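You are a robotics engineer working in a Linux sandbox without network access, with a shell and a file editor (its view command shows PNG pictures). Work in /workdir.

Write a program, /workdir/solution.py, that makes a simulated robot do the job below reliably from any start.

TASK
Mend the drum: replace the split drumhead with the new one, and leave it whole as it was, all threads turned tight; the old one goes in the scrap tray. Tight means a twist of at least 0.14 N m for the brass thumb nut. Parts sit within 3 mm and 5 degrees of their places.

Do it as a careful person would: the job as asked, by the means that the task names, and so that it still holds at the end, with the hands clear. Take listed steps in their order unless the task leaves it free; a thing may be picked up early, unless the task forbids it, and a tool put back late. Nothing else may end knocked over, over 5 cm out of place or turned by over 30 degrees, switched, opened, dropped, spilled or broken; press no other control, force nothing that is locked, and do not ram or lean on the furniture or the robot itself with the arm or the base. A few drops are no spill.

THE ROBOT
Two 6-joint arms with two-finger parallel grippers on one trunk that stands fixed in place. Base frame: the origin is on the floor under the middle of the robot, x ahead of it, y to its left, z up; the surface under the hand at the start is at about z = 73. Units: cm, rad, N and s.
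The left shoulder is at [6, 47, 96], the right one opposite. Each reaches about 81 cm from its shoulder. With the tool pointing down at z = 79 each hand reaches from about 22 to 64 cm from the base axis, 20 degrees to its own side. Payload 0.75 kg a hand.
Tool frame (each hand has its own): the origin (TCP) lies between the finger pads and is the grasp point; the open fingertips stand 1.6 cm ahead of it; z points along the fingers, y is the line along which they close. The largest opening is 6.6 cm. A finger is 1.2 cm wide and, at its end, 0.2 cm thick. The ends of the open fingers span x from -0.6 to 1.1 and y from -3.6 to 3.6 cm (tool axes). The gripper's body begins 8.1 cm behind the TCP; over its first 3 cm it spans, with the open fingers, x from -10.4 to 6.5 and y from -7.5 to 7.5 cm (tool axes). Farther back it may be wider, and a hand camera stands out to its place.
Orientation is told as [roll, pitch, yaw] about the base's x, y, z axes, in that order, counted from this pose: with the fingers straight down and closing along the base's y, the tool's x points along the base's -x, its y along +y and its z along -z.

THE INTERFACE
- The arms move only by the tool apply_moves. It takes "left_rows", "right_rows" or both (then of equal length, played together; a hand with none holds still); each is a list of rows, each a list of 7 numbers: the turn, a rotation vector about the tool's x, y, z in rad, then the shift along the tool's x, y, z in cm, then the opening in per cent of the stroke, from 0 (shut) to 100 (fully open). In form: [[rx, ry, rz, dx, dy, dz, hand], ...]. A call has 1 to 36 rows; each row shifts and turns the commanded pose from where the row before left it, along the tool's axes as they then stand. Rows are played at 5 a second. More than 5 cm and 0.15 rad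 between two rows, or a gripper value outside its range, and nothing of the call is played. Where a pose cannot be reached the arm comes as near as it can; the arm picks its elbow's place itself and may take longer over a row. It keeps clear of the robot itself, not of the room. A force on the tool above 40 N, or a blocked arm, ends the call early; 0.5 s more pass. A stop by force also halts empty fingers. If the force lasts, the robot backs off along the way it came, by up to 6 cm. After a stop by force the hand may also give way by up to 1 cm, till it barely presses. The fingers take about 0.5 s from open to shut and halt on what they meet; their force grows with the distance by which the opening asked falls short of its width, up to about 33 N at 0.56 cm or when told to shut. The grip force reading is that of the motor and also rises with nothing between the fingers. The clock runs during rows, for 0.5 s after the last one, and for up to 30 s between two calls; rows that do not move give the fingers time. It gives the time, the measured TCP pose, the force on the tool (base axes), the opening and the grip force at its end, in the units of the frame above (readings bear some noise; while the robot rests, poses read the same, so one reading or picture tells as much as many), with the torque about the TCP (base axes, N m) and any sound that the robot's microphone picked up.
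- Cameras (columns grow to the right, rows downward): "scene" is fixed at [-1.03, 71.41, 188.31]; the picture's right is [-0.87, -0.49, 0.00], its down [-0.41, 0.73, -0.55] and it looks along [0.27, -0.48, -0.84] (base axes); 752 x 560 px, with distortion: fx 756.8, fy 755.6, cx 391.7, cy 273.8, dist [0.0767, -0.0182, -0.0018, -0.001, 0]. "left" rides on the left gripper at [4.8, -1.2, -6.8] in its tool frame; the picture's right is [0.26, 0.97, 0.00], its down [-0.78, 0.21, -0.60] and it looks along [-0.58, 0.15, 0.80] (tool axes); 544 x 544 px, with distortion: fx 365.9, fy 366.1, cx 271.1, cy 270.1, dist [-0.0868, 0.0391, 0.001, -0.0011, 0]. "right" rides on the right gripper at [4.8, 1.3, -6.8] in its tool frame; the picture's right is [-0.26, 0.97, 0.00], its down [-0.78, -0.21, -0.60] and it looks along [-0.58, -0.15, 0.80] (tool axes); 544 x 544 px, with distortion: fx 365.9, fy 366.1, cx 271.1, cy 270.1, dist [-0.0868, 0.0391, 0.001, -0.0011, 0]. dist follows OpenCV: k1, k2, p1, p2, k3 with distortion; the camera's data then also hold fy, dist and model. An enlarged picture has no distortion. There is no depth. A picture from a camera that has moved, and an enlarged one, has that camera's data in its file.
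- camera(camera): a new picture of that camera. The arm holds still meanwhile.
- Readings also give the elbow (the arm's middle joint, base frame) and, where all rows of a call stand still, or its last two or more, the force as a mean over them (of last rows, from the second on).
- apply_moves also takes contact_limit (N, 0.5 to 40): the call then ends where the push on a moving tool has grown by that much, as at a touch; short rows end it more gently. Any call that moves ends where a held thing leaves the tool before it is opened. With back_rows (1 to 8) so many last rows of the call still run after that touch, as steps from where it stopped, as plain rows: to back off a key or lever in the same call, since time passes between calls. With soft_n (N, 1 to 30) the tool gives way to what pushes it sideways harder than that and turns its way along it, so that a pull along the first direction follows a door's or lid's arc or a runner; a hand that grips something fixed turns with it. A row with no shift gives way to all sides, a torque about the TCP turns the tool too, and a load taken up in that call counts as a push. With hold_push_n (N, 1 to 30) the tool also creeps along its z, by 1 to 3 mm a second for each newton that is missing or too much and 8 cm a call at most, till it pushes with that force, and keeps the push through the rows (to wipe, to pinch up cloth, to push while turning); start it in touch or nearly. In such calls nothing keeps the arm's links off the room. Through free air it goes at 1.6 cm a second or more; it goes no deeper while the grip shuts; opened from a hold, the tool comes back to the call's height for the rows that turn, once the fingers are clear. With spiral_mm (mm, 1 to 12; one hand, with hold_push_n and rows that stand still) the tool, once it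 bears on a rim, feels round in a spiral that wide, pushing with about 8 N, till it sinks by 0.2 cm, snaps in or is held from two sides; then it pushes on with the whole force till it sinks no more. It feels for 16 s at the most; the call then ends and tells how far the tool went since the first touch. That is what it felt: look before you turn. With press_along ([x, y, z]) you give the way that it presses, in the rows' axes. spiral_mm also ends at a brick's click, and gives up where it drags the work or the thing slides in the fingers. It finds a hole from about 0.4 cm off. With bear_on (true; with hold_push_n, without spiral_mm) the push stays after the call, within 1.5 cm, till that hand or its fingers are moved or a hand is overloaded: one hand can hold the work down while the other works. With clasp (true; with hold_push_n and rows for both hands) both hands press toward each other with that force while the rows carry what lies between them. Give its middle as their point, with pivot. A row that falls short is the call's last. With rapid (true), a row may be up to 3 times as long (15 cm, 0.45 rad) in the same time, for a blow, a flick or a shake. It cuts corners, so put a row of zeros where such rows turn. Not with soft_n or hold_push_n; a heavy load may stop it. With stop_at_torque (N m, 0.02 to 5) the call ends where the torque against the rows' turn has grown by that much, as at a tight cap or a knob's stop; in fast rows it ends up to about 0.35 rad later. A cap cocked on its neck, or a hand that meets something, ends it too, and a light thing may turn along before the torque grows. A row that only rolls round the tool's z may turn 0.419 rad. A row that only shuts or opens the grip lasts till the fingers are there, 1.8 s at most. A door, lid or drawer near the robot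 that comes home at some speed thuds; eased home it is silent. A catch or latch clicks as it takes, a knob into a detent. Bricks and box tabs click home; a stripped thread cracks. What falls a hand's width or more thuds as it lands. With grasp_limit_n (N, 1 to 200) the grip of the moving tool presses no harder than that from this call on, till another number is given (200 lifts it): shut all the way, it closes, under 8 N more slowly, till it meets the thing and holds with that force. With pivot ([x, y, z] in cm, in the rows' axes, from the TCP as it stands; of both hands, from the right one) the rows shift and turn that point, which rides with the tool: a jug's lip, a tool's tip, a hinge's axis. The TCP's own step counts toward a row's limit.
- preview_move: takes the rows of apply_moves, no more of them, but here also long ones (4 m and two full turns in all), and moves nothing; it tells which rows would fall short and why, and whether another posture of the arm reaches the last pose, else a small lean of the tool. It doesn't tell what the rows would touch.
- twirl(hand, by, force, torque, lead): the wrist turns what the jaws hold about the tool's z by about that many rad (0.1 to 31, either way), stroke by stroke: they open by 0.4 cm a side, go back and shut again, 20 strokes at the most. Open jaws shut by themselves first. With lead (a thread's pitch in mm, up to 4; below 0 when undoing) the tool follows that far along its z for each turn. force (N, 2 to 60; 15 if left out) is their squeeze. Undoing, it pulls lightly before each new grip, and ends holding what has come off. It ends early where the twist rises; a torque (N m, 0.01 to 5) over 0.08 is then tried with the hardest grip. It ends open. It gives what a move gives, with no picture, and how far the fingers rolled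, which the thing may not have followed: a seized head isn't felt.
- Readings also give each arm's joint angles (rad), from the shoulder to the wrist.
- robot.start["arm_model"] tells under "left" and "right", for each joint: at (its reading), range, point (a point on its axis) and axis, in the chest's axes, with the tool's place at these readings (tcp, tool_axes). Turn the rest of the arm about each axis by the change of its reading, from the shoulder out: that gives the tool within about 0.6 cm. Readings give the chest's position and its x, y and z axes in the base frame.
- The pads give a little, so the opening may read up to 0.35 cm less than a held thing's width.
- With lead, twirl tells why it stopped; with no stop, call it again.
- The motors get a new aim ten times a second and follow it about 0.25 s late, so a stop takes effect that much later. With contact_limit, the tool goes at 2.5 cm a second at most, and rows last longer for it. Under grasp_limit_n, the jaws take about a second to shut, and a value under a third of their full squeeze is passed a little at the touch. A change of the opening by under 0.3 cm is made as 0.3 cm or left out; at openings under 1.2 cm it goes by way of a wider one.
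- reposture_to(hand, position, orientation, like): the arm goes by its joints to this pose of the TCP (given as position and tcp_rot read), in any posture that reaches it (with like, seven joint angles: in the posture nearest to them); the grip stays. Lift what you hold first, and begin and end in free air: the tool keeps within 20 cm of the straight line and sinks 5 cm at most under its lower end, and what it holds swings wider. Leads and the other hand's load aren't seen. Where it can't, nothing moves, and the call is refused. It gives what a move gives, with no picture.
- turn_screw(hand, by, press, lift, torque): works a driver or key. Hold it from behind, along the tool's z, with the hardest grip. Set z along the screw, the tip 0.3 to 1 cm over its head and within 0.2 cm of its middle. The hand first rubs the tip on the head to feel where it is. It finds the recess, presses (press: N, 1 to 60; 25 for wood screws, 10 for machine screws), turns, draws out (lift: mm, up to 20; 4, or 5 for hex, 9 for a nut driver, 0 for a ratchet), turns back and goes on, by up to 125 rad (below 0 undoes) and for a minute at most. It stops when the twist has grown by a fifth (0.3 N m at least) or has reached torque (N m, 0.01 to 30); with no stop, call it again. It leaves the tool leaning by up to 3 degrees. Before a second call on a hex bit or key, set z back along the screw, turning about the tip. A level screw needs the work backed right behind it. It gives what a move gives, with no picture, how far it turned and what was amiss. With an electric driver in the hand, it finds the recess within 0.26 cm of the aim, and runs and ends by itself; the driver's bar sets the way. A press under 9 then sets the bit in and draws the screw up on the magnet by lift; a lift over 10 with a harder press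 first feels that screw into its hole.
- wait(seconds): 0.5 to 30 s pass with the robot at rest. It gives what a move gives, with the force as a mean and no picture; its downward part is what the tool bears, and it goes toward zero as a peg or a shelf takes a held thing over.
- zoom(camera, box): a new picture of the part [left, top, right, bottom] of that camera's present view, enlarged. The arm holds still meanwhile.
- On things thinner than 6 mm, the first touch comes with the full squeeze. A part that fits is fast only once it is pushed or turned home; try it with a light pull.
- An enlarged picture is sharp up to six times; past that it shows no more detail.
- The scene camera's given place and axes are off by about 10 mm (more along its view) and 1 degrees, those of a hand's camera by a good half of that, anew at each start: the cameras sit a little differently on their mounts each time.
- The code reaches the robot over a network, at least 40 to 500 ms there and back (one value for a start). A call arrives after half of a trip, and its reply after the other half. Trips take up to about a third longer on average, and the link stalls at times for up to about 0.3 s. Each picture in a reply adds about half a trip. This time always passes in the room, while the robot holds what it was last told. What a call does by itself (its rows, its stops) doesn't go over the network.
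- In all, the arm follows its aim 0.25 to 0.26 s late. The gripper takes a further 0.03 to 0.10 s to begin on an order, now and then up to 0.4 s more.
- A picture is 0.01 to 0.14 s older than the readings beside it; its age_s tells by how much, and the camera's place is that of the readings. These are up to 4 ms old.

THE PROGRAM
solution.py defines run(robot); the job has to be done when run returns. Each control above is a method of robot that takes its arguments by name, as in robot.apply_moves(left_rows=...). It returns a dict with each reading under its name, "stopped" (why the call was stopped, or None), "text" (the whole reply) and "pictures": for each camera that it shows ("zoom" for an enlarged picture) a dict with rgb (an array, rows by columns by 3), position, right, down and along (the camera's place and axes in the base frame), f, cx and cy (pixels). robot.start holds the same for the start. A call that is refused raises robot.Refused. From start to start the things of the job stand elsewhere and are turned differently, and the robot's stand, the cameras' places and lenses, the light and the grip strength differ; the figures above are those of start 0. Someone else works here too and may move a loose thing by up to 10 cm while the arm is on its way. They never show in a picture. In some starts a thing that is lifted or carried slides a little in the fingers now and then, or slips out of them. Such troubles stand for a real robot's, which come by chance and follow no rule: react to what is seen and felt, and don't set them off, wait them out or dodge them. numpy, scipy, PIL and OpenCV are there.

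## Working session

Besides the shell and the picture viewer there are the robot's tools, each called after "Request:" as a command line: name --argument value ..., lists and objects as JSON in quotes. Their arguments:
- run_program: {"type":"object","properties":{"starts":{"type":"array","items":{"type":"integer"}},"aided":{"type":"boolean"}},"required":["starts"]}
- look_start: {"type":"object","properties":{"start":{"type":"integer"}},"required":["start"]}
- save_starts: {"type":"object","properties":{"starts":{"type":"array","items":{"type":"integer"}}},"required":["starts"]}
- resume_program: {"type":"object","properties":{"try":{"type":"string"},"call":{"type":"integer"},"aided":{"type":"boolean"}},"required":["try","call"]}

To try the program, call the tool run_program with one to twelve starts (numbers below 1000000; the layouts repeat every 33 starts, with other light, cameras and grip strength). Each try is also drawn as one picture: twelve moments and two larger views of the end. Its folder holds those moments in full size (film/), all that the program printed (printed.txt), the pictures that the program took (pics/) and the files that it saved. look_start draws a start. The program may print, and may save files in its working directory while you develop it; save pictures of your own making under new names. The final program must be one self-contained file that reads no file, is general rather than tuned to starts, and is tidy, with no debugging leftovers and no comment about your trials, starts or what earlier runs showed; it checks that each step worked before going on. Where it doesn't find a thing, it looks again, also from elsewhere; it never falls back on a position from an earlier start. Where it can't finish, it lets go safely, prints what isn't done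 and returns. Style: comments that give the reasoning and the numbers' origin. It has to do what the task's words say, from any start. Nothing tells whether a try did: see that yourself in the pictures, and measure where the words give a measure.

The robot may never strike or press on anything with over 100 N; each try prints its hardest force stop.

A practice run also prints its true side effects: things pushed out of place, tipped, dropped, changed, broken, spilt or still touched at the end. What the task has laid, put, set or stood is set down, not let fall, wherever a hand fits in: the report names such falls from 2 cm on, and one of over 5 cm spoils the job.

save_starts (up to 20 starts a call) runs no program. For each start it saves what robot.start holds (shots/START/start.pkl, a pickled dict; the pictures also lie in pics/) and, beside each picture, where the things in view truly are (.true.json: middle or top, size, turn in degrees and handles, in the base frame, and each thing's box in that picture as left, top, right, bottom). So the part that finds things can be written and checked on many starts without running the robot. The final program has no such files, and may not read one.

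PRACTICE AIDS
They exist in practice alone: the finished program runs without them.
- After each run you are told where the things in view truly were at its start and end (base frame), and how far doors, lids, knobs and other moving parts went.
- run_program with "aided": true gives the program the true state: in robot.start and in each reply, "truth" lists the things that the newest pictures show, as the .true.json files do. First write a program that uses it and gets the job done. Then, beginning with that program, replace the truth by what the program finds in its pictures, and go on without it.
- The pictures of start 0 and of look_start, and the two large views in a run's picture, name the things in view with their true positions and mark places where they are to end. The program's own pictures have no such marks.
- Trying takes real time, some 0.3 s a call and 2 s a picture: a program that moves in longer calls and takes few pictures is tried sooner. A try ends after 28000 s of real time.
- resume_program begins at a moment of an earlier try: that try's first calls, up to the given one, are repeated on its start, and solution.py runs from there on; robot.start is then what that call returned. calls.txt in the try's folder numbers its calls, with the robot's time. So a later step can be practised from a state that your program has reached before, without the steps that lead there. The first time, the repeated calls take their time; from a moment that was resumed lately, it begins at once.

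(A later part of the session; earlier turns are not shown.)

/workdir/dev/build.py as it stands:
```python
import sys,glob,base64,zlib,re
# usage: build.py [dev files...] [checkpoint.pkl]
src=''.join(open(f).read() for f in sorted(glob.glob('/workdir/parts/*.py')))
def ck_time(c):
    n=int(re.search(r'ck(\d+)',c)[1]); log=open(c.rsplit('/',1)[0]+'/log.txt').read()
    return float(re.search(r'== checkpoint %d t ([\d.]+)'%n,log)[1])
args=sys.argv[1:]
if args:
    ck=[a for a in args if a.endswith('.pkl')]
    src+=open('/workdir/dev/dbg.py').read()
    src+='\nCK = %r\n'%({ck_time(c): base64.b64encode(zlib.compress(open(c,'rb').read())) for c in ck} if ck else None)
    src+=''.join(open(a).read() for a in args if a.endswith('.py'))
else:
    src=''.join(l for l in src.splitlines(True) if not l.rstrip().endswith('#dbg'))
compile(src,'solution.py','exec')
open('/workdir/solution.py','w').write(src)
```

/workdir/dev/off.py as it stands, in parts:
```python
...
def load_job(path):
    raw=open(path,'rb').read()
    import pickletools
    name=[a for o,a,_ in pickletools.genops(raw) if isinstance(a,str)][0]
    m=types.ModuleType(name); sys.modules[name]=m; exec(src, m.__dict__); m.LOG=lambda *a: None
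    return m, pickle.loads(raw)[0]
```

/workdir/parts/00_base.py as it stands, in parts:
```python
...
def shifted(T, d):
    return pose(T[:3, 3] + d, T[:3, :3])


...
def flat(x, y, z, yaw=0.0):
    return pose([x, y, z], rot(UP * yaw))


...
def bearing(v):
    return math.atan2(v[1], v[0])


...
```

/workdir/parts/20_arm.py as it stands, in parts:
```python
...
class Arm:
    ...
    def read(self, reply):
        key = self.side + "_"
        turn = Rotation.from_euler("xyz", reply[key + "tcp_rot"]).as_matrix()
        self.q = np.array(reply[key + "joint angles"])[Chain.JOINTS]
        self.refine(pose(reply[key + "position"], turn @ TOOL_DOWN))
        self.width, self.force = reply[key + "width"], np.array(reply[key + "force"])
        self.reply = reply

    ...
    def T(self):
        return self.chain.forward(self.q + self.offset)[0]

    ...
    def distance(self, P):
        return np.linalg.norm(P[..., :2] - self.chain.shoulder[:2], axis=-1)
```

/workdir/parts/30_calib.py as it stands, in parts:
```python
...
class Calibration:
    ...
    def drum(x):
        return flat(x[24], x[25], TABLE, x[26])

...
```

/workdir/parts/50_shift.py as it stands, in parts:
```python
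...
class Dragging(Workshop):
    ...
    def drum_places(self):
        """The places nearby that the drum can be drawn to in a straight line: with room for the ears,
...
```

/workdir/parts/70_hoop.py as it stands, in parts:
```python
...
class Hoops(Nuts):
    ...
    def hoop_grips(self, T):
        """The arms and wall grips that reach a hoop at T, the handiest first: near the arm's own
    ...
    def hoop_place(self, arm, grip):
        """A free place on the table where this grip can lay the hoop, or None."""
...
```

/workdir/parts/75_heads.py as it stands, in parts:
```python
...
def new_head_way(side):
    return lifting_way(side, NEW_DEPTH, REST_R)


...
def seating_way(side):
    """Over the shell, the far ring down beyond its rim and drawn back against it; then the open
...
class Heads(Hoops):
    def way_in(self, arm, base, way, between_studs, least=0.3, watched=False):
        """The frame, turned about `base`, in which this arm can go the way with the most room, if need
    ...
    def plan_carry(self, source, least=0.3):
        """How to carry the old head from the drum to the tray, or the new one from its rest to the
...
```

```bash
cd /workdir && cat parts/20_arm.py parts/40_workshop.py
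```

```text
# ---------------------------------------------------------------- the arms

class Trouble(Exception):
    """A step that did not work and could not be put right."""


class Arm:
    """One arm, moved in true coordinates.

    Friction gives each joint a dead band: it moves only once its command leads it by BAND, and
    gravity shifts that band by SAG. Every move therefore adds the lead that its direction needs,
    and `lead` remembers where the command was left. Both tables come from stepping the joints.
    """

    BAND = np.array([0.0015, 0.012, 0.007, 0.003, 0.0035, 0.0025])
    SAG = np.array([0.0, 0.014, -0.007, 0.0, 0.006, 0.0])
    SLIP = np.array([0.0012, 0.002, 0.002, 0.003, 0.003, 0.004])  # least step a joint makes
    ELBOW_LEAST = 0.5                                             # the arm is straight at 0.2

    def __init__(self, robot, side, start):
        self.robot, self.side = robot, side
        self.sign = 1 if side == "left" else -1
        self.chain = Chain(start["arm_model"][side], np.array(start["chest position"]))
        self.offset, self.lead, self.opening = np.zeros(6), np.zeros(6), 100.0
        self.load = NOTHING  # points of what the hand holds (tool frame)
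        self.nut = ORIGIN    # the foot of the nut that it last closed on (tool frame)
        self.read(start)
        self.stated_mount = inv(self.chain.forward(self.q)[0]) @ Shot(start["pictures"][side]).T
        self.mount = self.stated_mount

    def read(self, reply):
        key = self.side + "_"
        turn = Rotation.from_euler("xyz", reply[key + "tcp_rot"]).as_matrix()
        self.q = np.array(reply[key + "joint angles"])[Chain.JOINTS]
        self.refine(pose(reply[key + "position"], turn @ TOOL_DOWN))
        self.width, self.force = reply[key + "width"], np.array(reply[key + "force"])
        self.reply = reply

    def refine(self, stated):
        """The stated pose is told more finely than the joint angles, so take them from it."""
        q = self.chain.inverse(stated, self.q)
        if q is not None and np.abs(q - self.q).max() < 0.1:
            self.q = q

    @property
    def T(self):
        return self.chain.forward(self.q + self.offset)[0]

    def call(self, control, **arguments):
        self.read(getattr(self.robot, control)(**arguments))
        if self.reply["stopped"]:
            self.lead = self.SAG.copy()  # a stop sets the command to where the arm is
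        return self.reply

    def drifted(self, before, joints=slice(6)):
        """Resting joints creep or get pushed, while their command stays."""
        most = np.maximum(self.BAND, np.abs(self.lead))
        self.lead[joints] = np.clip(self.lead + before - self.q, -most, most)[joints]

    def picture(self):
        shot, before = Shot(self.robot.camera(camera=self.side)["pictures"][self.side]), self.q
        self.refine(shot.T @ inv(self.stated_mount))
        self.drifted(before)
        shot.q, shot.T = self.q, self.T @ self.mount
        return shot

    def look(self):
        return self.masked(self.picture())

    def masked(self, shot):
        """The shot with the fingers and what they hold marked as covering the view."""
        for hull in (*finger_hulls(self.width), self.load):
            shot.hide(apply(self.T, hull))
        return shot

    def solve(self, T, q=None):
        """Joint readings for the true pose T, or None where that is too near a limit."""
        q = self.chain.inverse(T, (self.q if q is None else q) + self.offset)
        if q is None:
            return None
        q = q - self.offset
        low, high = self.chain.limits.T
        usable = (q > low + 0.05).all() and (q < high - 0.05).all()
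        return q if usable and q[2] > self.ELBOW_LEAST and q[4] > 0.15 else None

    def posture(self, T):
        """Joint readings for T with the elbow up and the wrist bent down or aside, or None."""
        toward = self.toward(T[:3, 3] - 20 * T[:3, 2]) * self.chain.axes[0, 2]  # the wrist is 20 cm back
        for forearm in (0.0, 1.3, -1.3):
            for roll in (0.0, 2.0, -2.0):
                q = self.solve(T, np.array([toward, 0.4, 1.4, forearm, 1.3, roll]))
                if q is not None and abs(q[3]) < 2.0:
                    return q
        return None

    def through(self, poses):
        """The posture for the first of the poses from which the others follow in turn, or None."""
        first = q = self.posture(poses[0])
        for T in poses[1:]:
            before, q = q, None if q is None else self.solve(T, q)
            if q is None or np.abs(q - before).max() > 1.0:
                return None
        return first

    def line(self, poses, step, turn):
        """Joint way points for straight lines through the poses, or None."""
        way, q, A = [], self.q, self.T
        for B in poses:
            x = untwist(inv(A) @ B)
            n = int(max(norm(x[:3]) / step, norm(x[3:]) / turn)) + 1
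            for i in range(1, n + 1):
                q = self.solve(blend(A, B, i / n), q)
                if q is None:
                    return None
                way.append(q)
            A = B
        return way

    def rows(self, way):
        """Rows that take the joints through the way points; also the lead they end with."""
        lead, last, rows = np.clip(self.lead, -self.BAND, self.BAND), self.q.copy(), []
        A = self.chain.forward(self.q + self.lead - self.SAG)[0]
        for q in way:
            moving = np.abs(q - last) > self.SLIP / 2
            lead[moving] = (np.sign(q - last) * self.BAND)[moving]
            last[moving] = q[moving]
            B = self.chain.forward(q + lead - self.SAG)[0]
            x = untwist(inv(A) @ B)
            n = int(max(norm(x[:3]) / 4.9, norm(x[3:]) / 0.148)) + 1  # a row's limits
            for i in range(n):
                y = untwist(inv(blend(A, B, i / n)) @ blend(A, B, (i + 1) / n))
                rows.append([*map(float, y[3:]), *map(float, y[:3]), self.opening])
            A = B
        return rows, lead

    def follow(self, way, touching=False, **options):
        """Play the way points; returns why that was stopped, or None. Where they end in a touch,
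        what the joints fall short by is further lead."""
        rows, self.lead = self.rows(way)
        for i in range(0, len(rows), 36):
            reply = self.call("apply_moves", **{self.side + "_rows": rows[i:i + 36]}, **options)
            if reply["stopped"]:
                return reply["stopped"]
        if touching:
            self.lead += way[-1] - self.q
        return None

    def move(self, *poses, step=3.5, turn=0.12, width=None, **options):
        """Go in straight lines through the poses, `step` cm a row (five rows a second)."""
        way = self.line(poses, step, turn)
        if way is None:
            raise Trouble(f"the {self.side} hand cannot reach {poses[-1][:3, 3].round(1)}")
        if width is not None:
            self.opening = 100 * width / STROKE
        return self.follow(way, **options)

    def rise(self, by, step=1.0):
        """Go straight up; where that is out of reach, up and inward, or by the shoulder alone."""
        inward = -heading(self.toward(self.T[:3, 3]))
        ways = (self.line([shifted(self.T, by * (UP + slope * inward))], step, 0.12) for slope in (0, 0.3, 0.6, 1.0))
        way = next((way for way in ways if way is not None), None)
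        return self.sink(-by, step) if way is None else self.follow(way)

    def swing(self, *stops, width=None, pace=1.0):
        """Go through these joint readings in straight lines of the joints."""
        way = []
        for a, b in zip((self.q,) + stops, stops):
            travel = norm(self.chain.forward(b)[0][:3, 3] - self.chain.forward(a)[0][:3, 3])
            n = int(max(travel / 3.5, np.abs(b - a).max() / 0.12) / pace) + 1
            way += [a + (b - a) * i / n for i in range(1, n + 1)]
        if width is not None:
            self.opening = 100 * width / STROKE
        return self.follow(way)

    def settle(self, T, within=(0.1, 0.1, 0.15), angle=0.02, tries=6, point=ORIGIN, onward=None):
        """Trim until `point` (tool frame) is where T puts it, within so much along each of the
        tool's axes, or along `onward` instead of z. Joints move in small jumps, so each trim moves
        only those joints whose jump helps more than its scatter harms."""
        axes = T[:3, :3] if onward is None else np.c_[T[:3, :2], onward]
        weight = np.kron(np.eye(2), np.linalg.inv(axes)) / np.r_[within, angle, angle, 2 * angle][:, None]
        for attempt in range(tries + 1):
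            now, J = self.chain.forward(self.q + self.offset)
            e = weight @ np.r_[apply(T, point) - apply(now, point), rotvec(T[:3, :3] @ now[:3, :3].T)]
            if np.abs(e).max() < 1 or attempt == tries:
                LOG('   settled', attempt, e)  #dbg
                return np.abs(e).max() < 1
            J[:3] += np.cross(J[3:].T, now[:3, :3] @ point).T
            J = weight @ J
            options = []
            for bits in range(1, 64):
                used = np.array([bits >> i & 1 for i in range(6)], bool)
                d = np.zeros(6)
                d[used] = np.linalg.lstsq(J[:, used], e, rcond=None)[0]
                d = np.sign(d) * np.maximum(np.abs(d), self.SLIP)
                scatter = J * self.SLIP * np.where(d * self.lead < 0, 1.0, 0.5)
                options.append((norm(J @ d - e) ** 2 + (scatter[:, used] ** 2).sum(), bits, d))
            q0, l0 = self.q, self.lead  #dbg
            self.follow([self.q + min(options)[2]])
            TRIM(self.side, l0, min(options)[2], self.q - q0)  #dbg

    def sinking(self, point):
        """How the joints and `point` (tool frame) move per cm that the shoulder alone lowers it."""
        T, J = self.chain.forward(self.q + self.offset)
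        v = J[:3, 1] + np.cross(J[3:, 1], T[:3, :3] @ point)
        return np.eye(6)[1] / -v[2], v / -v[2]

    def sink(self, by, step=0.15):
        """Go down with the shoulder alone: where several joints start together, each breaks loose
        at its own moment and the tool strays by millimetres."""
        d, n = self.sinking(ORIGIN)[0] * by, math.ceil(abs(by) / step)
        return self.follow([self.q + d * (i + 1) / n for i in range(n)], touching=by > 0)

    def feel_round(self):
        """Let the robot feel for the hole under a light push."""
        self.call("apply_moves", **{self.side + "_rows": [[0.0] * 6 + [self.opening]] * 2}, hold_push_n=3, spiral_mm=4)
        self.lead = self.SAG.copy()

    def wrist(self, rows, **options):
        """Play rows that leave the arm's other joints alone; if those get pushed, their lead changes."""
        before = self.q
        stopped = self.call("apply_moves", **{self.side + "_rows": rows}, **options)["stopped"]
        if not stopped:
            self.drifted(before, slice(5))
        return stopped

    def hand(self, width, force=None):
        self.opening = 100 * width / STROKE
        self.wrist([[0.0] * 6 + [self.opening]], **({} if force is None else {"grasp_limit_n": force}))
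        return self.width

    def roll(self, angle, pace=0.41, **options):
        """Turn the wrist alone, `pace` rad a row; returns why that was stopped, or None."""
        n = max(math.ceil(abs(angle) / pace), 1)
        return self.wrist([[0.0, 0.0, float(angle) / n, 0.0, 0.0, 0.0, self.opening]] * n, **options)

    @property
    def rolled(self):
        """The wrist's turn from its middle, counted about the tool's z."""
        return -self.sign * self.q[5]

    def upright(self, p, rolled):
        """The pose with the fingers straight down at p and the wrist rolled about that far."""
        return downward(p, self.toward(p) - rolled + self.sign * self.offset[5])

    def plumb(self, p):
        """The pose with the fingers straight down at p, turned as they are now."""
        return downward(p, bearing(-self.T[:3, 0]))

    def viewing(self, target, distance, lean, yaw=0.0, roll=0.0):
        """The tool pose that shows the target between the open fingertips."""
        R = rot(UP * self.toward(target)) @ rot([0, -lean, 0]) @ rot(UP * yaw) @ rot([roll, 0, 0]) @ TOOL_DOWN
        eye = self.mount[:3, 3]
        return pose(target - R @ (eye + distance * unit(np.array([0.5, 0, TIP]) - eye)), R)

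    def toward(self, p):
        return bearing(p[:2] - self.chain.shoulder[:2])

    def distance(self, P):
        return np.linalg.norm(P[..., :2] - self.chain.shoulder[:2], axis=-1)


# ---------------------------------------------------------------- seeing and getting about

NEAREST, REACH = 26.0, 56.0  # level distances from a shoulder between which the fingers work straight down
APART = 17.0                 # between the two hands' axes; at 11 the robot's own guard steps in
MOVED = 13.0                 # how far from its last place a loose thing is looked for
# The share of its edges that a thing has to show: to be measured by, to be found anew, and to be
# known again where it just was. Most show 0.9; other things than the one sought give 0.5 at most.
CLEAR, SEEN, GLIMPSED = 0.72, 0.66, 0.55


class Workshop:
    """Both arms, what is known of the table, and how far the drum is taken apart."""

    # Bearing toward the robot's middle, distance from the shoulder and lean of each survey view.
    SURVEY = [(1.1, 28, 0.05), (0.8, 40, 0.25), (0.0, 36, 0.25), (0.15, 22, -0.1)]
    # Distance, lean, yaw and roll of the calibration views: they turn each wrist joint both ways.
    CALIBRATION = [(32, 0.1, 0, 0), (27, 0, -0.8, 0), (27, 0, 0.8, 0),
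                   (24, 0.5, 0, 0), (26, 0.1, 0, 0.3), (26, 0.1, 0, -0.3)]
    # Distance and lean of the views from which one hand watches the other at work, the best first.
    LOOKOUTS = [(27, 0.1), (27, 0.25), (31, 0.25), (31, 0.4), (36, 0.4), (36, 0.55), (42, 0.55), (48, 0.6)]

    def __init__(self, robot):
        self.arms = [Arm(robot, side, robot.start) for side in ("left", "right")]
        self.nuts = {k: 0.0 for k in range(6)}  # those on their studs, and how high above the ear
        self.hoop_on = self.head_on = True
        self.bench = None
        self.amiss = []  # what has gone wrong without stopping the job

    @property
    def drum_shape(self):
        return drum_shape(self.nuts, self.hoop_on, self.head_on)

    def other(self, arm):
        return self.arms[1 - self.arms.index(arm)]

    @staticmethod
    def home(arm):
        return arm.posture(downward([24, arm.sign * 42, 108], 0))

    def survey(self):
        """Calibrate both arms on the drum, then map the table with the same pictures."""
        for arm in self.arms:
            arm.swing(self.home(arm))
        for height in (112, 118):
            shots = []
            for arm in self.arms:
                for inward, distance, lean in self.SURVEY:
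                    yaw = -arm.sign * inward
                    place = arm.chain.shoulder * [1, 1, 0] + heading(yaw) * distance + UP * height
                    arm.swing(arm.posture(pose(place, rot(UP * yaw) @ rot([0, -lean, 0]) @ TOOL_DOWN)))
                    shots.append((arm, arm.picture()))
            drum = self.best_of(shots, self.drum_shape, TABLE, tilt=0.06, rise=2)
            drum = None if drum is None else self.calibrate(drum, shots)
            if drum is None:
                continue
            self.drum = Thing(drum, EAR_END, EAR_TOP + NUT_H + 0.7)
            head = self.best_of(shots, HEAD, TABLE - 0.5, others=[self.drum])  # its rest is lower than the shell
            tray = self.best_of(shots, TRAY, TABLE, others=[self.drum])
            if head is not None and tray is not None:
                self.new_head, self.tray = Thing(head, RING_R, SKIN - 0.5), Thing(tray, TRAY_HALF, TRAY_TOP, True)
                self.drum_home = Thing(drum, EAR_END, 0.0)
                self.bench = Bench(bare_table([s for _, s in shots]), [self.drum, self.new_head, self.tray])
                LOG('bench', drum[:2, 3], head[:2, 3], tray[:2, 3], self.bench.near, self.bench.right, self.bench.left)  #dbg
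                return
        raise Trouble("the drum, the new head and the tray were not all found")

    def best_of(self, shots, shape, z, **options):
        """The level pose from the nearest of the shots that show the shape well, or None."""
        found = []
        for arm, shot in shots:
            self.place_shot(arm, shot)
            fit = find(shot, shape, flat(45, 0, z), 100, **options)
            if fit.share > 0.8:
                found.append((norm(fit.T[:3, 3] - shot.T[:3, 3]) - 100 * fit.share, len(found), fit.T))
        return levelled(min(found)[2], z) if found else None

    @staticmethod
    def place_shot(arm, shot):
        """Give a shot taken with open fingers the pose that the newest calibration tells."""
        T = arm.chain.forward(shot.q + arm.offset)[0]
        shot.T, shot.hidden[:] = T @ arm.mount, 0
        for hull in finger_hulls(STROKE):
            shot.hide(apply(T, hull))

    def calibrate(self, drum, shots):
        """Returns the drum's pose, or None. The views are taken anew if they disagree, as they do
        where the drum is moved meanwhile."""
        for _ in range(3):
            calibration = Calibration(self.arms, drum)
            for arm in self.arms:
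                for i, (distance, lean, yaw, roll) in enumerate(self.CALIBRATION):
                    postures = (arm.posture(arm.viewing(drum[:3, 3] + UP * 6, distance, lean + more, yaw, roll))
                                for more in (0, 0.15, 0.3, 0.45, 0.6))
                    q = next((q for q in postures if q is not None), None)
                    if q is None:
                        continue
                    arm.swing(q)
                    shot = arm.picture()
                    if i < 3 and calibration.add_fingers(arm, shot):
                        calibration.solve()
                    self.place_shot(arm, shot)
                    shots.append((arm, shot))
                    fit = find(shot, self.drum_shape, drum, MOVED, tilt=0.06, rise=2)
                    if fit.share > CLEAR:
                        fit = fit_edges([shot], self.drum_shape, fit.T, [2, 2, 2, 0.06, 0.06, 0.1], (6, 4))
                        calibration.add_drum(arm, shot, fit)
                        drum = calibration.solve()
                    LOG('cal', arm.side, i, round(fit.share, 2), fit.count, untwist(inv(drum) @ fit.T))  #dbg
                arm.swing(self.home(arm))
            LOG('cal', calibration.x, (calibration.residuals(calibration.x) ** 2).sum())  #dbg
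            if calibration.sound():
                return drum
        return None

    def clearance(self, arm, T, besides=()):
        fingers = [[0, side * (arm.opening * STROKE / 200 + 0.3), TIP] for side in (1, -1)]
        return self.bench.clearance(apply(T, np.vstack([GRIPPER, fingers, arm.load])), besides)

    def go(self, arm, q, width=None, pace=1.0, company=False):
        """Swing to q through free air, by a higher way where the direct one passes too close.
        The other arm makes way first, unless its company is wanted."""
        other = self.other(arm)
        if not company and np.abs(other.q - self.home(other)).max() > 0.2:
            self.go(other, self.home(other), company=True)
        A, B = (arm.chain.forward(x + arm.offset)[0] for x in (arm.q, q))
        ends = [(T[:3, 3], self.clearance(arm, T) - 0.2) for T in (A, B)]

        def clear(T):  # by 2.5 cm, as the arm trails and sags; by less only near an end that is tight itself
            return self.clearance(arm, T) > min(2.5, *(room + 0.15 * max(norm(T[:3, 3] - p) - 3, 0) for p, room in ends))

        for rise, inward in ((0, 0), (3, 0), (6, 0), (3, 8), (6, 8), (10, 0), (10, 12), (16, 12)):
            stops = [self.raised(arm, arm.q, rise), self.raised(arm, q, rise), q] if rise else [q]
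            if inward:
                stops.insert(1, self.raised(arm, (arm.q + q) / 2, rise, inward))
            way = [a + (b - a) * t for a, b in zip([arm.q] + stops, stops) for t in np.linspace(0.05, 1, 20)]
            if all(clear(arm.chain.forward(x + arm.offset)[0]) for x in way):
                break
        else:
            stops = [self.raised(arm, arm.q, 10), self.home(arm), self.raised(arm, q, 10), q]
        LOG('go', arm.side, B[:3, 3], 'rise', rise, len(stops), round(min(r for _, r in ends), 1))  #dbg
        return arm.swing(*stops, width=width, pace=pace)

    @staticmethod
    def raised(arm, q, rise, inward=0.0):
        """The posture that much higher and nearer; drawn in more where it would be out of reach."""
        T = arm.chain.forward(q + arm.offset)[0]
        for more in (0.0, 0.3, 0.6, 1.0):
            higher = arm.solve(shifted(T, rise * UP - (inward + more * rise) * heading(arm.toward(T[:3, 3]))), q)
            if higher is not None:
                return higher
        return q

    def view(self, arm, target, distance, yaw=0.0, **options):
        """Take the hand to where it sees the target; returns the picture, or None."""
        for lean in (0, 0.15, -0.15, 0.3, -0.3, 0.45, 0.6, 0.75):
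            T = arm.viewing(target, distance, lean, yaw)
            q = arm.posture(T) if self.clearance(arm, T) > 3 else None
            if q is not None:
                self.go(arm, q, None if len(arm.load) else STROKE, **options)
                return arm.look()
        return None

    def locate(self, thing, shape, name, arm=None, **looseness):
        """Bring a thing's pose up to date, from farther and farther off until it is seen. Returns
        the pose as fitted, with its tilt and height, and the picture."""
        arm = arm or min(self.arms, key=lambda a: a.distance(thing.at))
        others = [t for t in self.bench.things if t.half > REST_R and t.gap(thing.at) > 0]
        for looker, distance, yaw in ((arm, 27, 0), (arm, 38, 0.5), (self.other(arm), 38, 0), (arm, 42, -0.5)):
            within = MOVED if distance < 30 else 2 * MOVED
            shot = self.view(looker, thing.at + UP * shape.height, distance, yaw)
            if shot is None:
                continue
            fit = match([shot], shape, thing.T, **looseness)
            if fit.share < 0.85:
                fit = max(fit, find(shot, shape, thing.T, within, others, **looseness), key=lambda f: f.share)
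            keep(shot, name, (shape, fit.T)); LOG('locate', name, round(fit.share, 2), fit.count, untwist(inv(thing.T) @ fit.T))  #dbg
            if fit.share > SEEN:
                thing.T = levelled(fit.T, thing.at[2])
                return fit.T, shot
        raise Trouble(f"the {name} is not to be seen")

    def close_look(self, shot, thing, shape, pivot=ORIGIN, swing=0.0, step=0.1, tilt=0.005, rise=0.12,
                   enough=GLIMPSED):
        """Fit a thing in a picture from close by, where reflections take more of its edges; returns
        its pose as this camera tells it, or None."""
        fit = match_turned(shot, shape, thing.T, pivot, swing, tilt=tilt, rise=rise, step=step)
        keep(shot, 'close', (shape, fit.T)); LOG('close', round(fit.share, 2), fit.count, untwist(inv(thing.T) @ fit.T))  #dbg
        if fit.share < enough or fit.count < 30:
            return None
        thing.T = levelled(fit.T, thing.at[2])
        return fit.T

    def lookout(self, arm, poses):
        """The other arm's posture for seeing the drum, well apart from this hand at these poses, or None."""
        eye, target = self.other(arm), self.drum.at + UP * 6
        shaft = np.outer(np.linspace(-24, TIP, 9), UP)
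        busy = np.vstack([apply(T, shaft) for T in poses])
        for distance, lean in self.LOOKOUTS:
            T = eye.viewing(target, distance, lean)
            apart = np.linalg.norm(apply(T, shaft)[:, None] - busy, axis=-1).min()
            q = eye.posture(T) if apart > APART and self.clearance(eye, T) > 3 else None
            if q is not None:
                return q
        return None

    def watch(self, arm, poses):
        """Take the other hand to its lookout. Whatever it measures near the drum shares its errors
        with its own fit of the drum."""
        q = self.lookout(arm, poses)
        if q is None:
            raise Trouble("the drum cannot be watched by the free hand")
        self.go(self.other(arm), q, STROKE, company=True)

    def watched(self, arm):
        """The other hand's picture, with this hand marked as covering the view."""
        shot = self.other(arm).look()
        arm.picture()  # its pose at about the same moment
        for hull in (*finger_hulls(arm.width), GRIPPER):
            shot.hide(apply(arm.T, hull), 8)
        return shot

    def free_spots(self, arm, near, room, edge, handle=0.0, from_drum=0.0):
        """Places on the table with so much room, the nearest to `near` first. The arm reaches a
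        point that lies `handle` short of each."""
        bench, distance = self.bench, arm.distance(GRID) - handle
        drum = np.minimum(self.drum.gap(GRID), self.drum_home.gap(GRID))
        free = ((bench.room(GRID) > room) & (drum > max(room, from_drum)) & (bench.from_edge(GRID) > edge)
                & (bench.from_clutter(GRID) > max(room + 2, 11)) & (distance > NEAREST) & (distance < REACH - 3))
        spots = GRID[::2, ::2][free[::2, ::2]]
        order = np.argsort(np.linalg.norm(spots - near[:2], axis=1))
        return np.c_[spots[order], np.full(len(order), TABLE)]
```

```bash
cd /workdir && cat parts/15_models.py parts/18_bench.py; cat dev/off.py
```

```text
# ---------------------------------------------------------------- the parts' shapes
# Sizes in cm, measured on close pictures; heights count from the table under the shell.

TABLE = 73.0
ORIGIN, NOTHING = np.zeros(3), np.zeros((0, 3))
STUD_CIRCLE, STUD_R, STUD_TOP = 10.4, 0.27, 6.3
SHELL_R, SHELL_TOP = 7.57, 5.5
RING_R, RING_FOOT, RING_TOP = 8.37, 4.3, 5.0              # a head, seated on the shell
SKIN_R, SKIN = 7.8, 5.7
HOOP_IN, HOOP_OUT, HOOP_TOP = 7.9, 8.37, 6.86
EAR_END, EAR_HALF, EAR_TOP, HOLE_R = 11.46, 1.06, 5.33, 0.43
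NUT_R, FACE_R, NECK_R, BORE_R = 1.09, 1.0, 0.61, 0.32
NECK_H, KNURL_TOP, NUT_H = 1.3, 2.25, 2.4
TRAY_HALF, TRAY_TOP, TRAY_FLOOR = 11.0, 2.8, 0.4
REST_R, REST_TOP = 5.0, 5.0                               # the block under the new head
TIP, PAD_MIDDLE = 1.6, 0.37                               # the fingertips along the tool's z and x


def stud(k):
    return heading(k * math.pi / 3) * STUD_CIRCLE


def finger_edges(width, side, back):
    """Far inner and near outer edge of a finger, `back` cm behind its tip (tool frame)."""
    return (np.array([-0.117 - 0.357 * back, side * (width / 2 + 0.097 * back), TIP - back]),
            np.array([0.859 + 0.202 * back, side * (width / 2 + 0.18 + 0.426 * back), TIP - back]))


def open_fingers(eye):
    o = Outline(eye)
    for side in (1, -1):
        outward = np.array([0.0, side, 0.0])
        o.line(finger_edges(STROKE, side, 0.1)[0], finger_edges(STROKE, side, 4.5)[0], 24, -outward, DARK)
        o.line(finger_edges(STROKE, side, 0.15)[1], finger_edges(STROKE, side, 2.2)[1], 20, outward, DARK)
        y = side * (STROKE / 2 + 0.014)
        o.line(np.array([0.0, y, TIP]), np.array([0.7, y, TIP]), 8, -outward, DARK)
    return o


def finger_hulls(width):
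    """Convex pieces that together cover both fingers (tool frame)."""
    for side in (1, -1):
        blade = []
        for back in range(9):
            far, near = finger_edges(width, side, back)
            blade += [far, near, [near[0], side * width / 2, near[2]], [far[0], near[1], far[2]]]
        yield np.array(blade)
        yield np.array([[x, side * (width / 2 + y), z] for x in (-2.0, 1.45)
                        for y in (1.2, 3, 5, 8) for z in (-0.6, -2.5, -4.5, -6)])


def add_nut(o, c, z):
    """A thumb nut standing on its neck at height z."""
    o.tubes += [(c, -1, NUT_R, z + NECK_H, z + KNURL_TOP), (c, -1, NECK_R, z, z + NECK_H)]
    if o.detail == 1:
        o.circle(c, BORE_R, z + NUT_H, 12, DARK)
        o.circle(c, NUT_R, z + (KNURL_TOP + NUT_H) / 2, 24, BRASS, facing=-1)
    else:  # from close by, glints and mirrored things change the colours
        o.circle(c, BORE_R, z + NUT_H, 12)
        o.circle(c, FACE_R, z + NUT_H, 24)
    o.circle(c, NUT_R, z + NECK_H, 24, BRASS if o.detail == 1 else ANY, facing=1)
    o.flanks(c, NUT_R, z + NECK_H, z + KNURL_TOP, 4, BRASS)
    o.flanks(c, NECK_R, z, z + NECK_H, 4, BRASS)


def add_hoop(o):
    o.tubes.append((ORIGIN, HOOP_IN, HOOP_OUT, RING_TOP, HOOP_TOP))
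    o.circle(ORIGIN, HOOP_IN, HOOP_TOP, 90)
    o.circle(ORIGIN, HOOP_OUT, HOOP_TOP, 90, facing=-1 if o.detail == 1 else 0)
    for k in range(6):
        yaw = k * math.pi / 3
        e, t, z = heading(yaw), heading(yaw + math.pi / 2), UP * EAR_TOP
        o.boxes.append((yaw, [HOOP_IN, -EAR_HALF, RING_TOP], [EAR_END, EAR_HALF, EAR_TOP]))
        for s in (t, -t):
            o.line(e * 8.5 + s * EAR_HALF + z, e * EAR_END + s * EAR_HALF + z, 7, s)
        o.line(e * EAR_END - t * EAR_HALF + z, e * EAR_END + t * EAR_HALF + z, 5, e)


def add_ear(o):
    """One ear with its bare stud, about the middle of its hole; x points outward."""
    o.detail = 2
    o.tubes += [(-stud(0), HOOP_IN, HOOP_OUT + 0.15, -1.0, HOOP_TOP - EAR_TOP),
                (ORIGIN, -1, STUD_R, 0, STUD_TOP - EAR_TOP)]
    e, t = heading(0), heading(math.pi / 2)
    end = e * (EAR_END - STUD_CIRCLE)
    for s in (t, -t):
        o.line(s * EAR_HALF - 1.7 * e, s * EAR_HALF + end, 10, s)
    o.line(end - t * EAR_HALF, end + t * EAR_HALF, 10, e)
    o.circle(ORIGIN, HOLE_R, 0, 8)


def add_stud_end(o):
    """The part of a stud that stands out of its ear; its end is chamfered."""
    o.detail = 2
    o.circle(ORIGIN, STUD_R - 0.06, STUD_TOP - EAR_TOP, 10)
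    o.flanks(ORIGIN, STUD_R, 0.1, STUD_TOP - EAR_TOP, 2)


def add_shell(o, stud_top):
    o.tubes.append((ORIGIN, -1, SHELL_R, 0, SHELL_TOP))
    o.circle(ORIGIN, SHELL_R, 0, 60, BLUE, facing=1)
    o.flanks(ORIGIN, SHELL_R, 0, RING_FOOT, 5, BLUE)
    for k in range(6):
        o.boxes.append((k * math.pi / 3, [7.5, -0.6, 1.4], [11.1, 0.6, 2.6]))
        o.flanks(stud(k), STUD_R, 2.6, stud_top, round(2.2 * (stud_top - 2.6)))


def add_head(o):
    o.tubes += [(ORIGIN, -1, RING_R, RING_FOOT, RING_TOP), (ORIGIN, -1, SKIN_R, RING_TOP, SKIN)]
    o.circle(ORIGIN, SKIN_R, SKIN, 90, LIGHT)
    o.circle(ORIGIN, RING_R, RING_FOOT, 90, facing=1)
    o.circle(ORIGIN, RING_R, RING_TOP, 90, facing=-1)


def add_tray(o):
    for k in range(4):
        e, t = heading(k * math.pi / 2), heading((k + 1) * math.pi / 2)
        middle = e * TRAY_HALF + UP * (0 if o.eye @ e > TRAY_HALF else TRAY_TOP)
        o.line(middle - 9 * t, middle + 9 * t, 30, e, BLUE)


class Shape:
    """What the finder needs to know of a thing: its outline, the rim to look for first (half
    width and height; round unless it has four corners), how often it repeats in a turn, and
    which of these repeats can be told from it by their details."""

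    def __init__(self, draw, rim, height, repeats, turns=()):
        self.draw, self.rim, self.height, self.repeats, self.turns = draw, rim, height, repeats, turns

    def __call__(self, eye):
        o = Outline(eye)
        self.draw(o)
        return o


def drum_shape(nuts, hoop, head):
    """The drum as far as it is put together; `nuts` tells how high each stands above its ear."""
    def draw(o):
        add_shell(o, RING_TOP if hoop else STUD_TOP)
        if hoop:
            add_hoop(o)
            o.tubes.append((ORIGIN, -1, RING_R, RING_FOOT, RING_TOP))
            o.circle(ORIGIN, RING_R, RING_FOOT, 60, facing=1)
        elif head:
            add_head(o)
        else:
            o.circle(ORIGIN, SHELL_R, SHELL_TOP, 90, facing=-1)
        for k, lift in nuts.items():
            add_nut(o, stud(k), EAR_TOP + lift)
    if hoop:
        turns = [j * math.pi / 3 for j in (1, -1, 2, -2, 3) if {(k + j) % 6 for k in nuts} != set(nuts)]
        return Shape(draw, HOOP_IN, HOOP_TOP, 6, turns)
    return Shape(draw, SKIN_R, SKIN, 6) if head else Shape(draw, SHELL_R, SHELL_TOP, 6)


NUT = Shape(lambda o: add_nut(o, ORIGIN, 0.0), NUT_R, NUT_H, 0)
EAR = Shape(add_ear, HOLE_R, 0.0, 1)
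STUD_END = Shape(add_stud_end, STUD_R, 0.0, 0)
HOOP = Shape(add_hoop, HOOP_IN, HOOP_TOP, 6)
SHELL = Shape(lambda o: add_shell(o, STUD_TOP), SHELL_R, SHELL_TOP, 6)
HEAD = Shape(add_head, SKIN_R, SKIN, 0)
TRAY = Shape(add_tray, TRAY_HALF, TRAY_TOP, 4)


# ---------------------------------------------------------------- room on the table

PLATFORM_EDGE, PLATFORM_TOP = 19.5, 83.5  # the robot's own stand
CLUTTER_TOP = 100.0                       # whatever is not part of the job is taken to be this tall

# Corners of the gripper's rail, motor housing, camera and wrist (tool frame).
GRIPPER = np.array([[x, y, z] for xs, ys, zs in (((-2.0, 2.3), (-7.5, -4, 4, 7.5), (-7.5, -10)),
                                                 ((-11, -6), (-3, 3), (-8.5, -13.5)),
                                                 ((4, 8.5), (-3.5, 3.5), (-6, -10)),
                                                 ((-4, 4), (-4, 4), (-15, -20, -24)))
                    for x in xs for y in ys for z in zs])


class Thing:
    """Something that stands on the table: its pose, its footprint and its height."""

    def __init__(self, T, half, top, square=False):
        self.T, self.half, self.top, self.square = T, half, top, square

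    @property
    def at(self):
        return self.T[:3, 3]

    def gap(self, P):
        """Level distance from the footprint to each point; below zero inside it."""
        o = (P[..., :2] - self.at[:2]) @ self.T[:2, :2]
        if not self.square:
            return np.linalg.norm(o, axis=-1) - self.half
        o = np.abs(o) - self.half
        return np.linalg.norm(np.maximum(o, 0), axis=-1) + np.minimum(o.max(-1), 0)


class Bench:
    """The table's edges, the things of the job, and the clutter that has to be left alone."""

    def __init__(self, bare, things):
        self.things = things
        for thing in things:
            bare = bare | (thing.gap(GRID) < 3.5)  # with the strip that it hides from the cameras
        _, labels, stats, _ = cv2.connectedComponentsWithStats(
            cv2.morphologyEx(bare.astype(np.uint8), cv2.MORPH_OPEN, np.ones((9, 9))))
        top = labels == 1 + stats[1:, cv2.CC_STAT_AREA].argmax()
        # Floor of the table's colour makes bulges, so each edge is taken where most of it lies.
        columns = top[:, top.sum(0) > 40]
        self.near = max(GRID_X[int(np.percentile(columns.argmax(0), 75))], PLATFORM_EDGE + 1.5)
        rows = top[(GRID_X > self.near + 3) & (GRID_X < self.near + 35)]
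        self.right = GRID_Y[int(np.percentile(rows.argmax(1), 80))]
        self.left = GRID_Y[-1 - int(np.percentile(rows[:, ::-1].argmax(1), 80))]
        clutter = ~bare & (self.from_edge(GRID) > 4)
        clutter = cv2.morphologyEx(clutter.astype(np.uint8), cv2.MORPH_OPEN, np.ones((4, 4)))
        self.clutter = cv2.distanceTransform(1 - clutter, cv2.DIST_L2, 5) * CELL

    def from_edge(self, P):
        return np.minimum(P[..., 0] - self.near, np.minimum(P[..., 1] - self.right, self.left - P[..., 1]))

    def from_clutter(self, P):
        i = np.round((P[..., :2] - GRID[0, 0]) / CELL).astype(int)
        return self.clutter[np.clip(i[..., 0], 0, len(GRID_X) - 1), np.clip(i[..., 1], 0, len(GRID_Y) - 1)]

    def room(self, P, besides=()):
        """Level distance from each point to the nearest thing or clutter."""
        return np.min([self.from_clutter(P)] + [t.gap(P) for t in self.things if t not in besides], 0)

    def clearance(self, P, besides=()):
        """How far the nearest of the points stays from everything, over it or beside it."""
        z = P[:, 2]
        gaps = [z - TABLE, np.maximum(P[:, 0] - PLATFORM_EDGE, z - PLATFORM_TOP),
                np.maximum(self.from_clutter(P), z - CLUTTER_TOP)]
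        gaps += [np.maximum(t.gap(P), z - TABLE - t.top) for t in self.things if t not in besides]
        return float(np.min(gaps))
import sys, pickle, types
src=open('/workdir/solution.py').read()
src=src[:src.index("CK = ")] if "CK = " in src else src
import glob
def load_job(path):
    raw=open(path,'rb').read()
    import pickletools
    name=[a for o,a,_ in pickletools.genops(raw) if isinstance(a,str)][0]
    m=types.ModuleType(name); sys.modules[name]=m; exec(src, m.__dict__); m.LOG=lambda *a: None
    return m, pickle.loads(raw)[0]
```

```bash
cd /workdir && ls runs/058_start46 | head -50; ls runs/058_start46/pics | tail -8; tail -25 runs/058_start46/log.txt | cut -c1-260; python3 dev/build.py dev/none.py; cat > /tmp/t46.py <<'E'
exec(open('/workdir/dev/off.py').read())
import numpy as np
for ck in ('0453','0502'):
    m, job = load_job('/workdir/runs/058_start46/ck%s.pkl'%ck)
    print(ck, job.drum.at, m.bearing(job.drum.T[:3,0]), job.drum.top, job.new_head.at, job.tray.at, job.hoop and job.hoop.at, job.drum_home.at)
    for least in (0.9,0.6,0.3,0.0,-0.5):
        out=[]
        for arm in job.arms:
            for side in (1,-1):
                a,A=job.way_in(arm, job.new_head.T, m.new_head_way(side), (), least)
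                b,B=job.way_in(arm, job.drum.T, m.seating_way(side), m.GAP, least, watched=True)
                out.append((arm.side, side, round(a,2), round(b,2)))
        print(least,out)
E
python3 /tmp/t46.py
```

```text
calls.txt
ck0044.pkl
ck0106.pkl
ck0172.pkl
ck0247.pkl
ck0312.pkl
ck0390.pkl
ck0453.pkl
ck0455.pkl
ck0468.pkl
ck0502.pkl
film
film.png
k001_close.jpg
k001_close.pkl
k002_close.jpg
k002_close.pkl
k003_close.jpg
k003_close.pkl
k004_close.jpg
k004_close.pkl
k005_close.jpg
k005_close.pkl
k006_close.jpg
k006_close.pkl
k007_close.jpg
k007_close.pkl
k008_close.jpg
k008_close.pkl
k009_close.jpg
k009_close.pkl
k010_close.jpg
k010_close.pkl
k011_close.jpg
k011_close.pkl
k012_pull.jpg
k012_pull.pkl
k013_held.jpg
k013_held.pkl
k014_held.jpg
k014_held.pkl
k015_close.jpg
k015_close.pkl
k016_close.jpg
k016_close.pkl
k017_close.jpg
k017_close.pkl
k018_close.jpg
k018_close.pkl
k019_close.jpg
537_left.json
537_left.png
551_left.json
551_left.png
554_right.json
554_right.png
556_right.json
556_right.png
old head left -1 -1.3957268404783263 0.4673037942674471
go right [ 24. -42. 108.] rise 0 1 2.0
go left [35.521 -5.885 84.716] rise 0 1 1.3
[102] close 0.98 156 [ 0.128 -0.207 -0.006  0.003 -0.006  0.   ]
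   settled 0 [-0.212  0.221  0.311 -0.167 -0.181 -0.009]
   settled 0 [-0.218 -0.354  0.37   0.348 -0.086 -0.008]
edge 2.03 [ 0.094 -0.04   0.052 -0.006 -0.001  0.001]  drumhead [36.5, -37.6, 77.5] y-119.0 t0 ;  drumhead [36.6, -18.5, 78.0] y-70.0 t0 ; rum shell [36.7, -18.4, 76.2] y-70.0 t0
raised 1.36 [ 0.189  0.029 -0.007  0.001  0.005 -0.003]  drumhead [36.5, -37.6, 77.5] y-119.0 t0 ;  drumhead [36.7, -19.3, 79.4] y-70.0 t12 ; rum shell [36.7, -18.4, 76.2] y-70.0 t0
[103] pushed 2.55 [-0.325  0.065 -0.205 -0.003  0.001  0.002]  drumhead [36.5, -37.6, 77.5] y-119.0 t0 ;  drumhead [37.2, -20.6, 79.3] y-72.0 t15 ; rum shell [36.7, -18.4, 76.2] y-70.0 t0
[104] lifted 1.33  drumhead [36.5, -37.6, 77.5] y-119.0 t0 ;  drumhead [37.1, -19.9, 84.6] y-72.0 t16 ; rum shell [36.7, -18.4, 76.2] y-70.0 t0 ; oden rest [36.4, -37.1, 75.5] y-117.0 t0
go left [41.89  26.82  87.394] rise 16 4 0.4
in tray 1.4  drumhead [49.5, 29.1, 77.6] y35.0 t25
go left [38.943 29.56  92.271] rise 0 1 2.0
[105] locate old head 0.88 162 [ 1.63   0.794  0.012  0.003 -0.004 -0.   ]
old head lies 0.005051125254534461 -9.392606576626253  drumhead [48.9, 29.0, 74.1] y33.0 t0 ; crap tray [47.2, 28.1, 74.4] y-87.0 t0
== checkpoint 502 t 905.1 STEP lay the split head in the scrap tray
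######## seat the new head 905.1
go left [ 24.  42. 108.] rise 0 1 2.0
go right [ 29.334 -36.97   94.666] rise 0 1 2.0
[106] locate new head 1.0 170 [ 0.256 -0.416 -0.194 -0.002  0.001 -0.   ]
go right [ 30.582 -21.434  94.966] rise 0 1 2.0
[107] locate drum 0.91 165 [-0.02   0.216 -0.186 -0.    -0.007  0.002]
go right [ 24. -42. 108.] rise 0 1 2.0
go left [ 24.  42. 108.] rise 0 1 2.0
go right [ 24. -42. 108.] rise 0 1 2.0
0453 [ 37.32  -17.317  73.   ] 0.37788919509694446 8.43 [ 37.039 -36.545  72.5  ] [47.084 28.701 73.   ] None [ 47.039 -11.625  73.   ]
0.9 [('left', 1, -inf, -inf), ('left', -1, -inf, -inf), ('right', 1, np.float64(0.93), -inf), ('right', -1, np.float64(0.94), -inf)]
0.6 [('left', 1, -inf, -inf), ('left', -1, -inf, -inf), ('right', 1, np.float64(0.93), -inf), ('right', -1, np.float64(0.94), -inf)]
0.3 [('left', 1, -inf, -inf), ('left', -1, -inf, -inf), ('right', 1, np.float64(0.93), np.float64(-0.86)), ('right', -1, np.float64(0.94), -inf)]
0.0 [('left', 1, -inf, -inf), ('left', -1, -inf, -inf), ('right', 1, np.float64(0.93), np.float64(-0.86)), ('right', -1, np.float64(0.94), np.float64(-1.28))]
-0.5 [('left', 1, -inf, -inf), ('left', -1, -inf, -inf), ('right', 1, np.float64(0.93), np.float64(-0.86)), ('right', -1, np.float64(0.94), np.float64(-1.28))]
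0502 [ 37.438 -17.891  73.   ] 0.3753972412694093 6.3 [ 37.039 -36.545  72.5  ] [46.872 28.919 73.   ] [ 54.143 -55.85   68.   ] [ 47.039 -11.625  73.   ]
0.9 [('left', 1, -inf, -inf), ('left', -1, -inf, -inf), ('right', 1, -inf, -inf), ('right', -1, -inf, -inf)]
0.6 [('left', 1, -inf, -inf), ('left', -1, -inf, -inf), ('right', 1, np.float64(-0.29), -inf), ('right', -1, np.float64(-0.1), -inf)]
0.3 [('left', 1, -inf, -inf), ('left', -1, -inf, -inf), ('right', 1, np.float64(-0.12), -inf), ('right', -1, np.float64(-0.1), -inf)]
0.0 [('left', 1, -inf, -inf), ('left', -1, -inf, -inf), ('right', 1, np.float64(-0.12), np.float64(-1.05)), ('right', -1, np.float64(-0.1), -inf)]
-0.5 [('left', 1, -inf, -inf), ('left', -1, -inf, -inf), ('right', 1, np.float64(-0.12), np.float64(-1.05)), ('right', -1, np.float64(-0.1), np.float64(-1.47))]
```

```bash
cd /workdir && grep -n "make room" runs/05[78]_start*/log.txt | grep -v "####\|STEP" | cut -c1-150; cat > /tmp/t46.py <<'E'
exec(open('/workdir/dev/off.py').read())
import numpy as np, time
m, job = load_job('/workdir/runs/058_start46/ck0453.pkl')
job.drum.top=m.HOOP_TOP
now=job.drum.T; places=job.drum_places()
shifts=[p-now[:2,3] for p in places if not (p%3).any()]
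print(len(places), len(shifts))
for d in sorted(shifts,key=m.norm):
    res=[]
    t=time.time()
    for turn in (-0.35,0,0.35):
        T=m.shifted(now@m.flat(0,0,0,turn),[*d,0]); job.drum.T=T
        h=any(arm.distance((T @ grip)[:3, 3]) < m.REACH - 1.5 and job.hoop_place(arm, grip) is not None for arm, grip in job.hoop_grips(T))
        res.append(''.join('HNO'[i] if x else '-' for i,x in enumerate((h, job.plan_carry(job.new_head,0.9), job.plan_carry(job.drum,0.9)))))
    print((now[:2,3]+d).round(0), res, round(time.time()-t,1))
E
python3 /tmp/t46.py
```

```text
runs/057_start34/log.txt:260:make room [-0.098 -1.839  0.     0.     0.     0.35 ]
runs/057_start39/log.txt:265:make room [ 0.    0.    0.    0.    0.   -0.25]
runs/057_start43/log.txt:272:make room [ 0.    0.    0.    0.    0.   -0.25]
runs/058_start47/log.txt:273:make room [0.   0.   0.   0.   0.   0.25]
runs/058_start50/log.txt:276:make room [0.   0.   0.   0.   0.   0.25]
runs/058_start53/log.txt:278:make room [-4.191  1.495  0.     0.     0.     0.   ]
runs/058_start55/log.txt:275:make room [ 0.    0.    0.    0.    0.   -0.25]
833 24
[ 36. -15.] ['HNO', 'H-O', 'HNO'] 1.7
[ 39. -15.] ['HNO', 'HNO', 'HNO'] 1.7
[ 42. -18.] ['H-O', 'HNO', 'HNO'] 1.8
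[ 42. -15.] ['H-O', 'HNO', 'HNO'] 1.6
[ 36. -12.] ['HNO', 'HNO', 'HNO'] 1.7
[ 39. -12.] ['H-O', 'HNO', 'HNO'] 1.7
[ 42. -12.] ['H-O', 'HNO', 'HNO'] 1.6
[ 45. -18.] ['HNO', 'HNO', 'HNO'] 2.1
[ 45. -15.] ['HNO', 'HNO', 'HNO'] 1.8
[36. -9.] ['HNO', 'HNO', 'HNO'] 1.7
[39. -9.] ['H-O', 'HNO', 'HNO'] 1.6
[ 45. -12.] ['HNO', 'HNO', 'HNO'] 1.7
[42. -9.] ['HNO', 'HNO', 'HNO'] 1.6
[ 48. -18.] ['HNO', 'HNO', 'HNO'] 2.3
[ 48. -15.] ['HNO', 'HNO', 'H-O'] 1.9
[45. -9.] ['HNO', 'HNO', 'HNO'] 1.7
[36. -6.] ['HNO', 'HNO', 'HNO'] 1.7
[39. -6.] ['HNO', 'HNO', 'HNO'] 1.7
[ 48. -12.] ['HNO', 'HNO', 'H-O'] 1.8
[42. -6.] ['HNO', 'HNO', 'HNO'] 1.8
[48. -9.] ['HNO', 'HNO', 'HNO'] 1.6
[45. -6.] ['HNO', 'HNO', 'HNO'] 1.8
[ 51. -18.] ['HNO', 'HNO', 'HNO'] 2.1
[ 51. -15.] ['HNO', 'HNO', 'HNO'] 2.1
```

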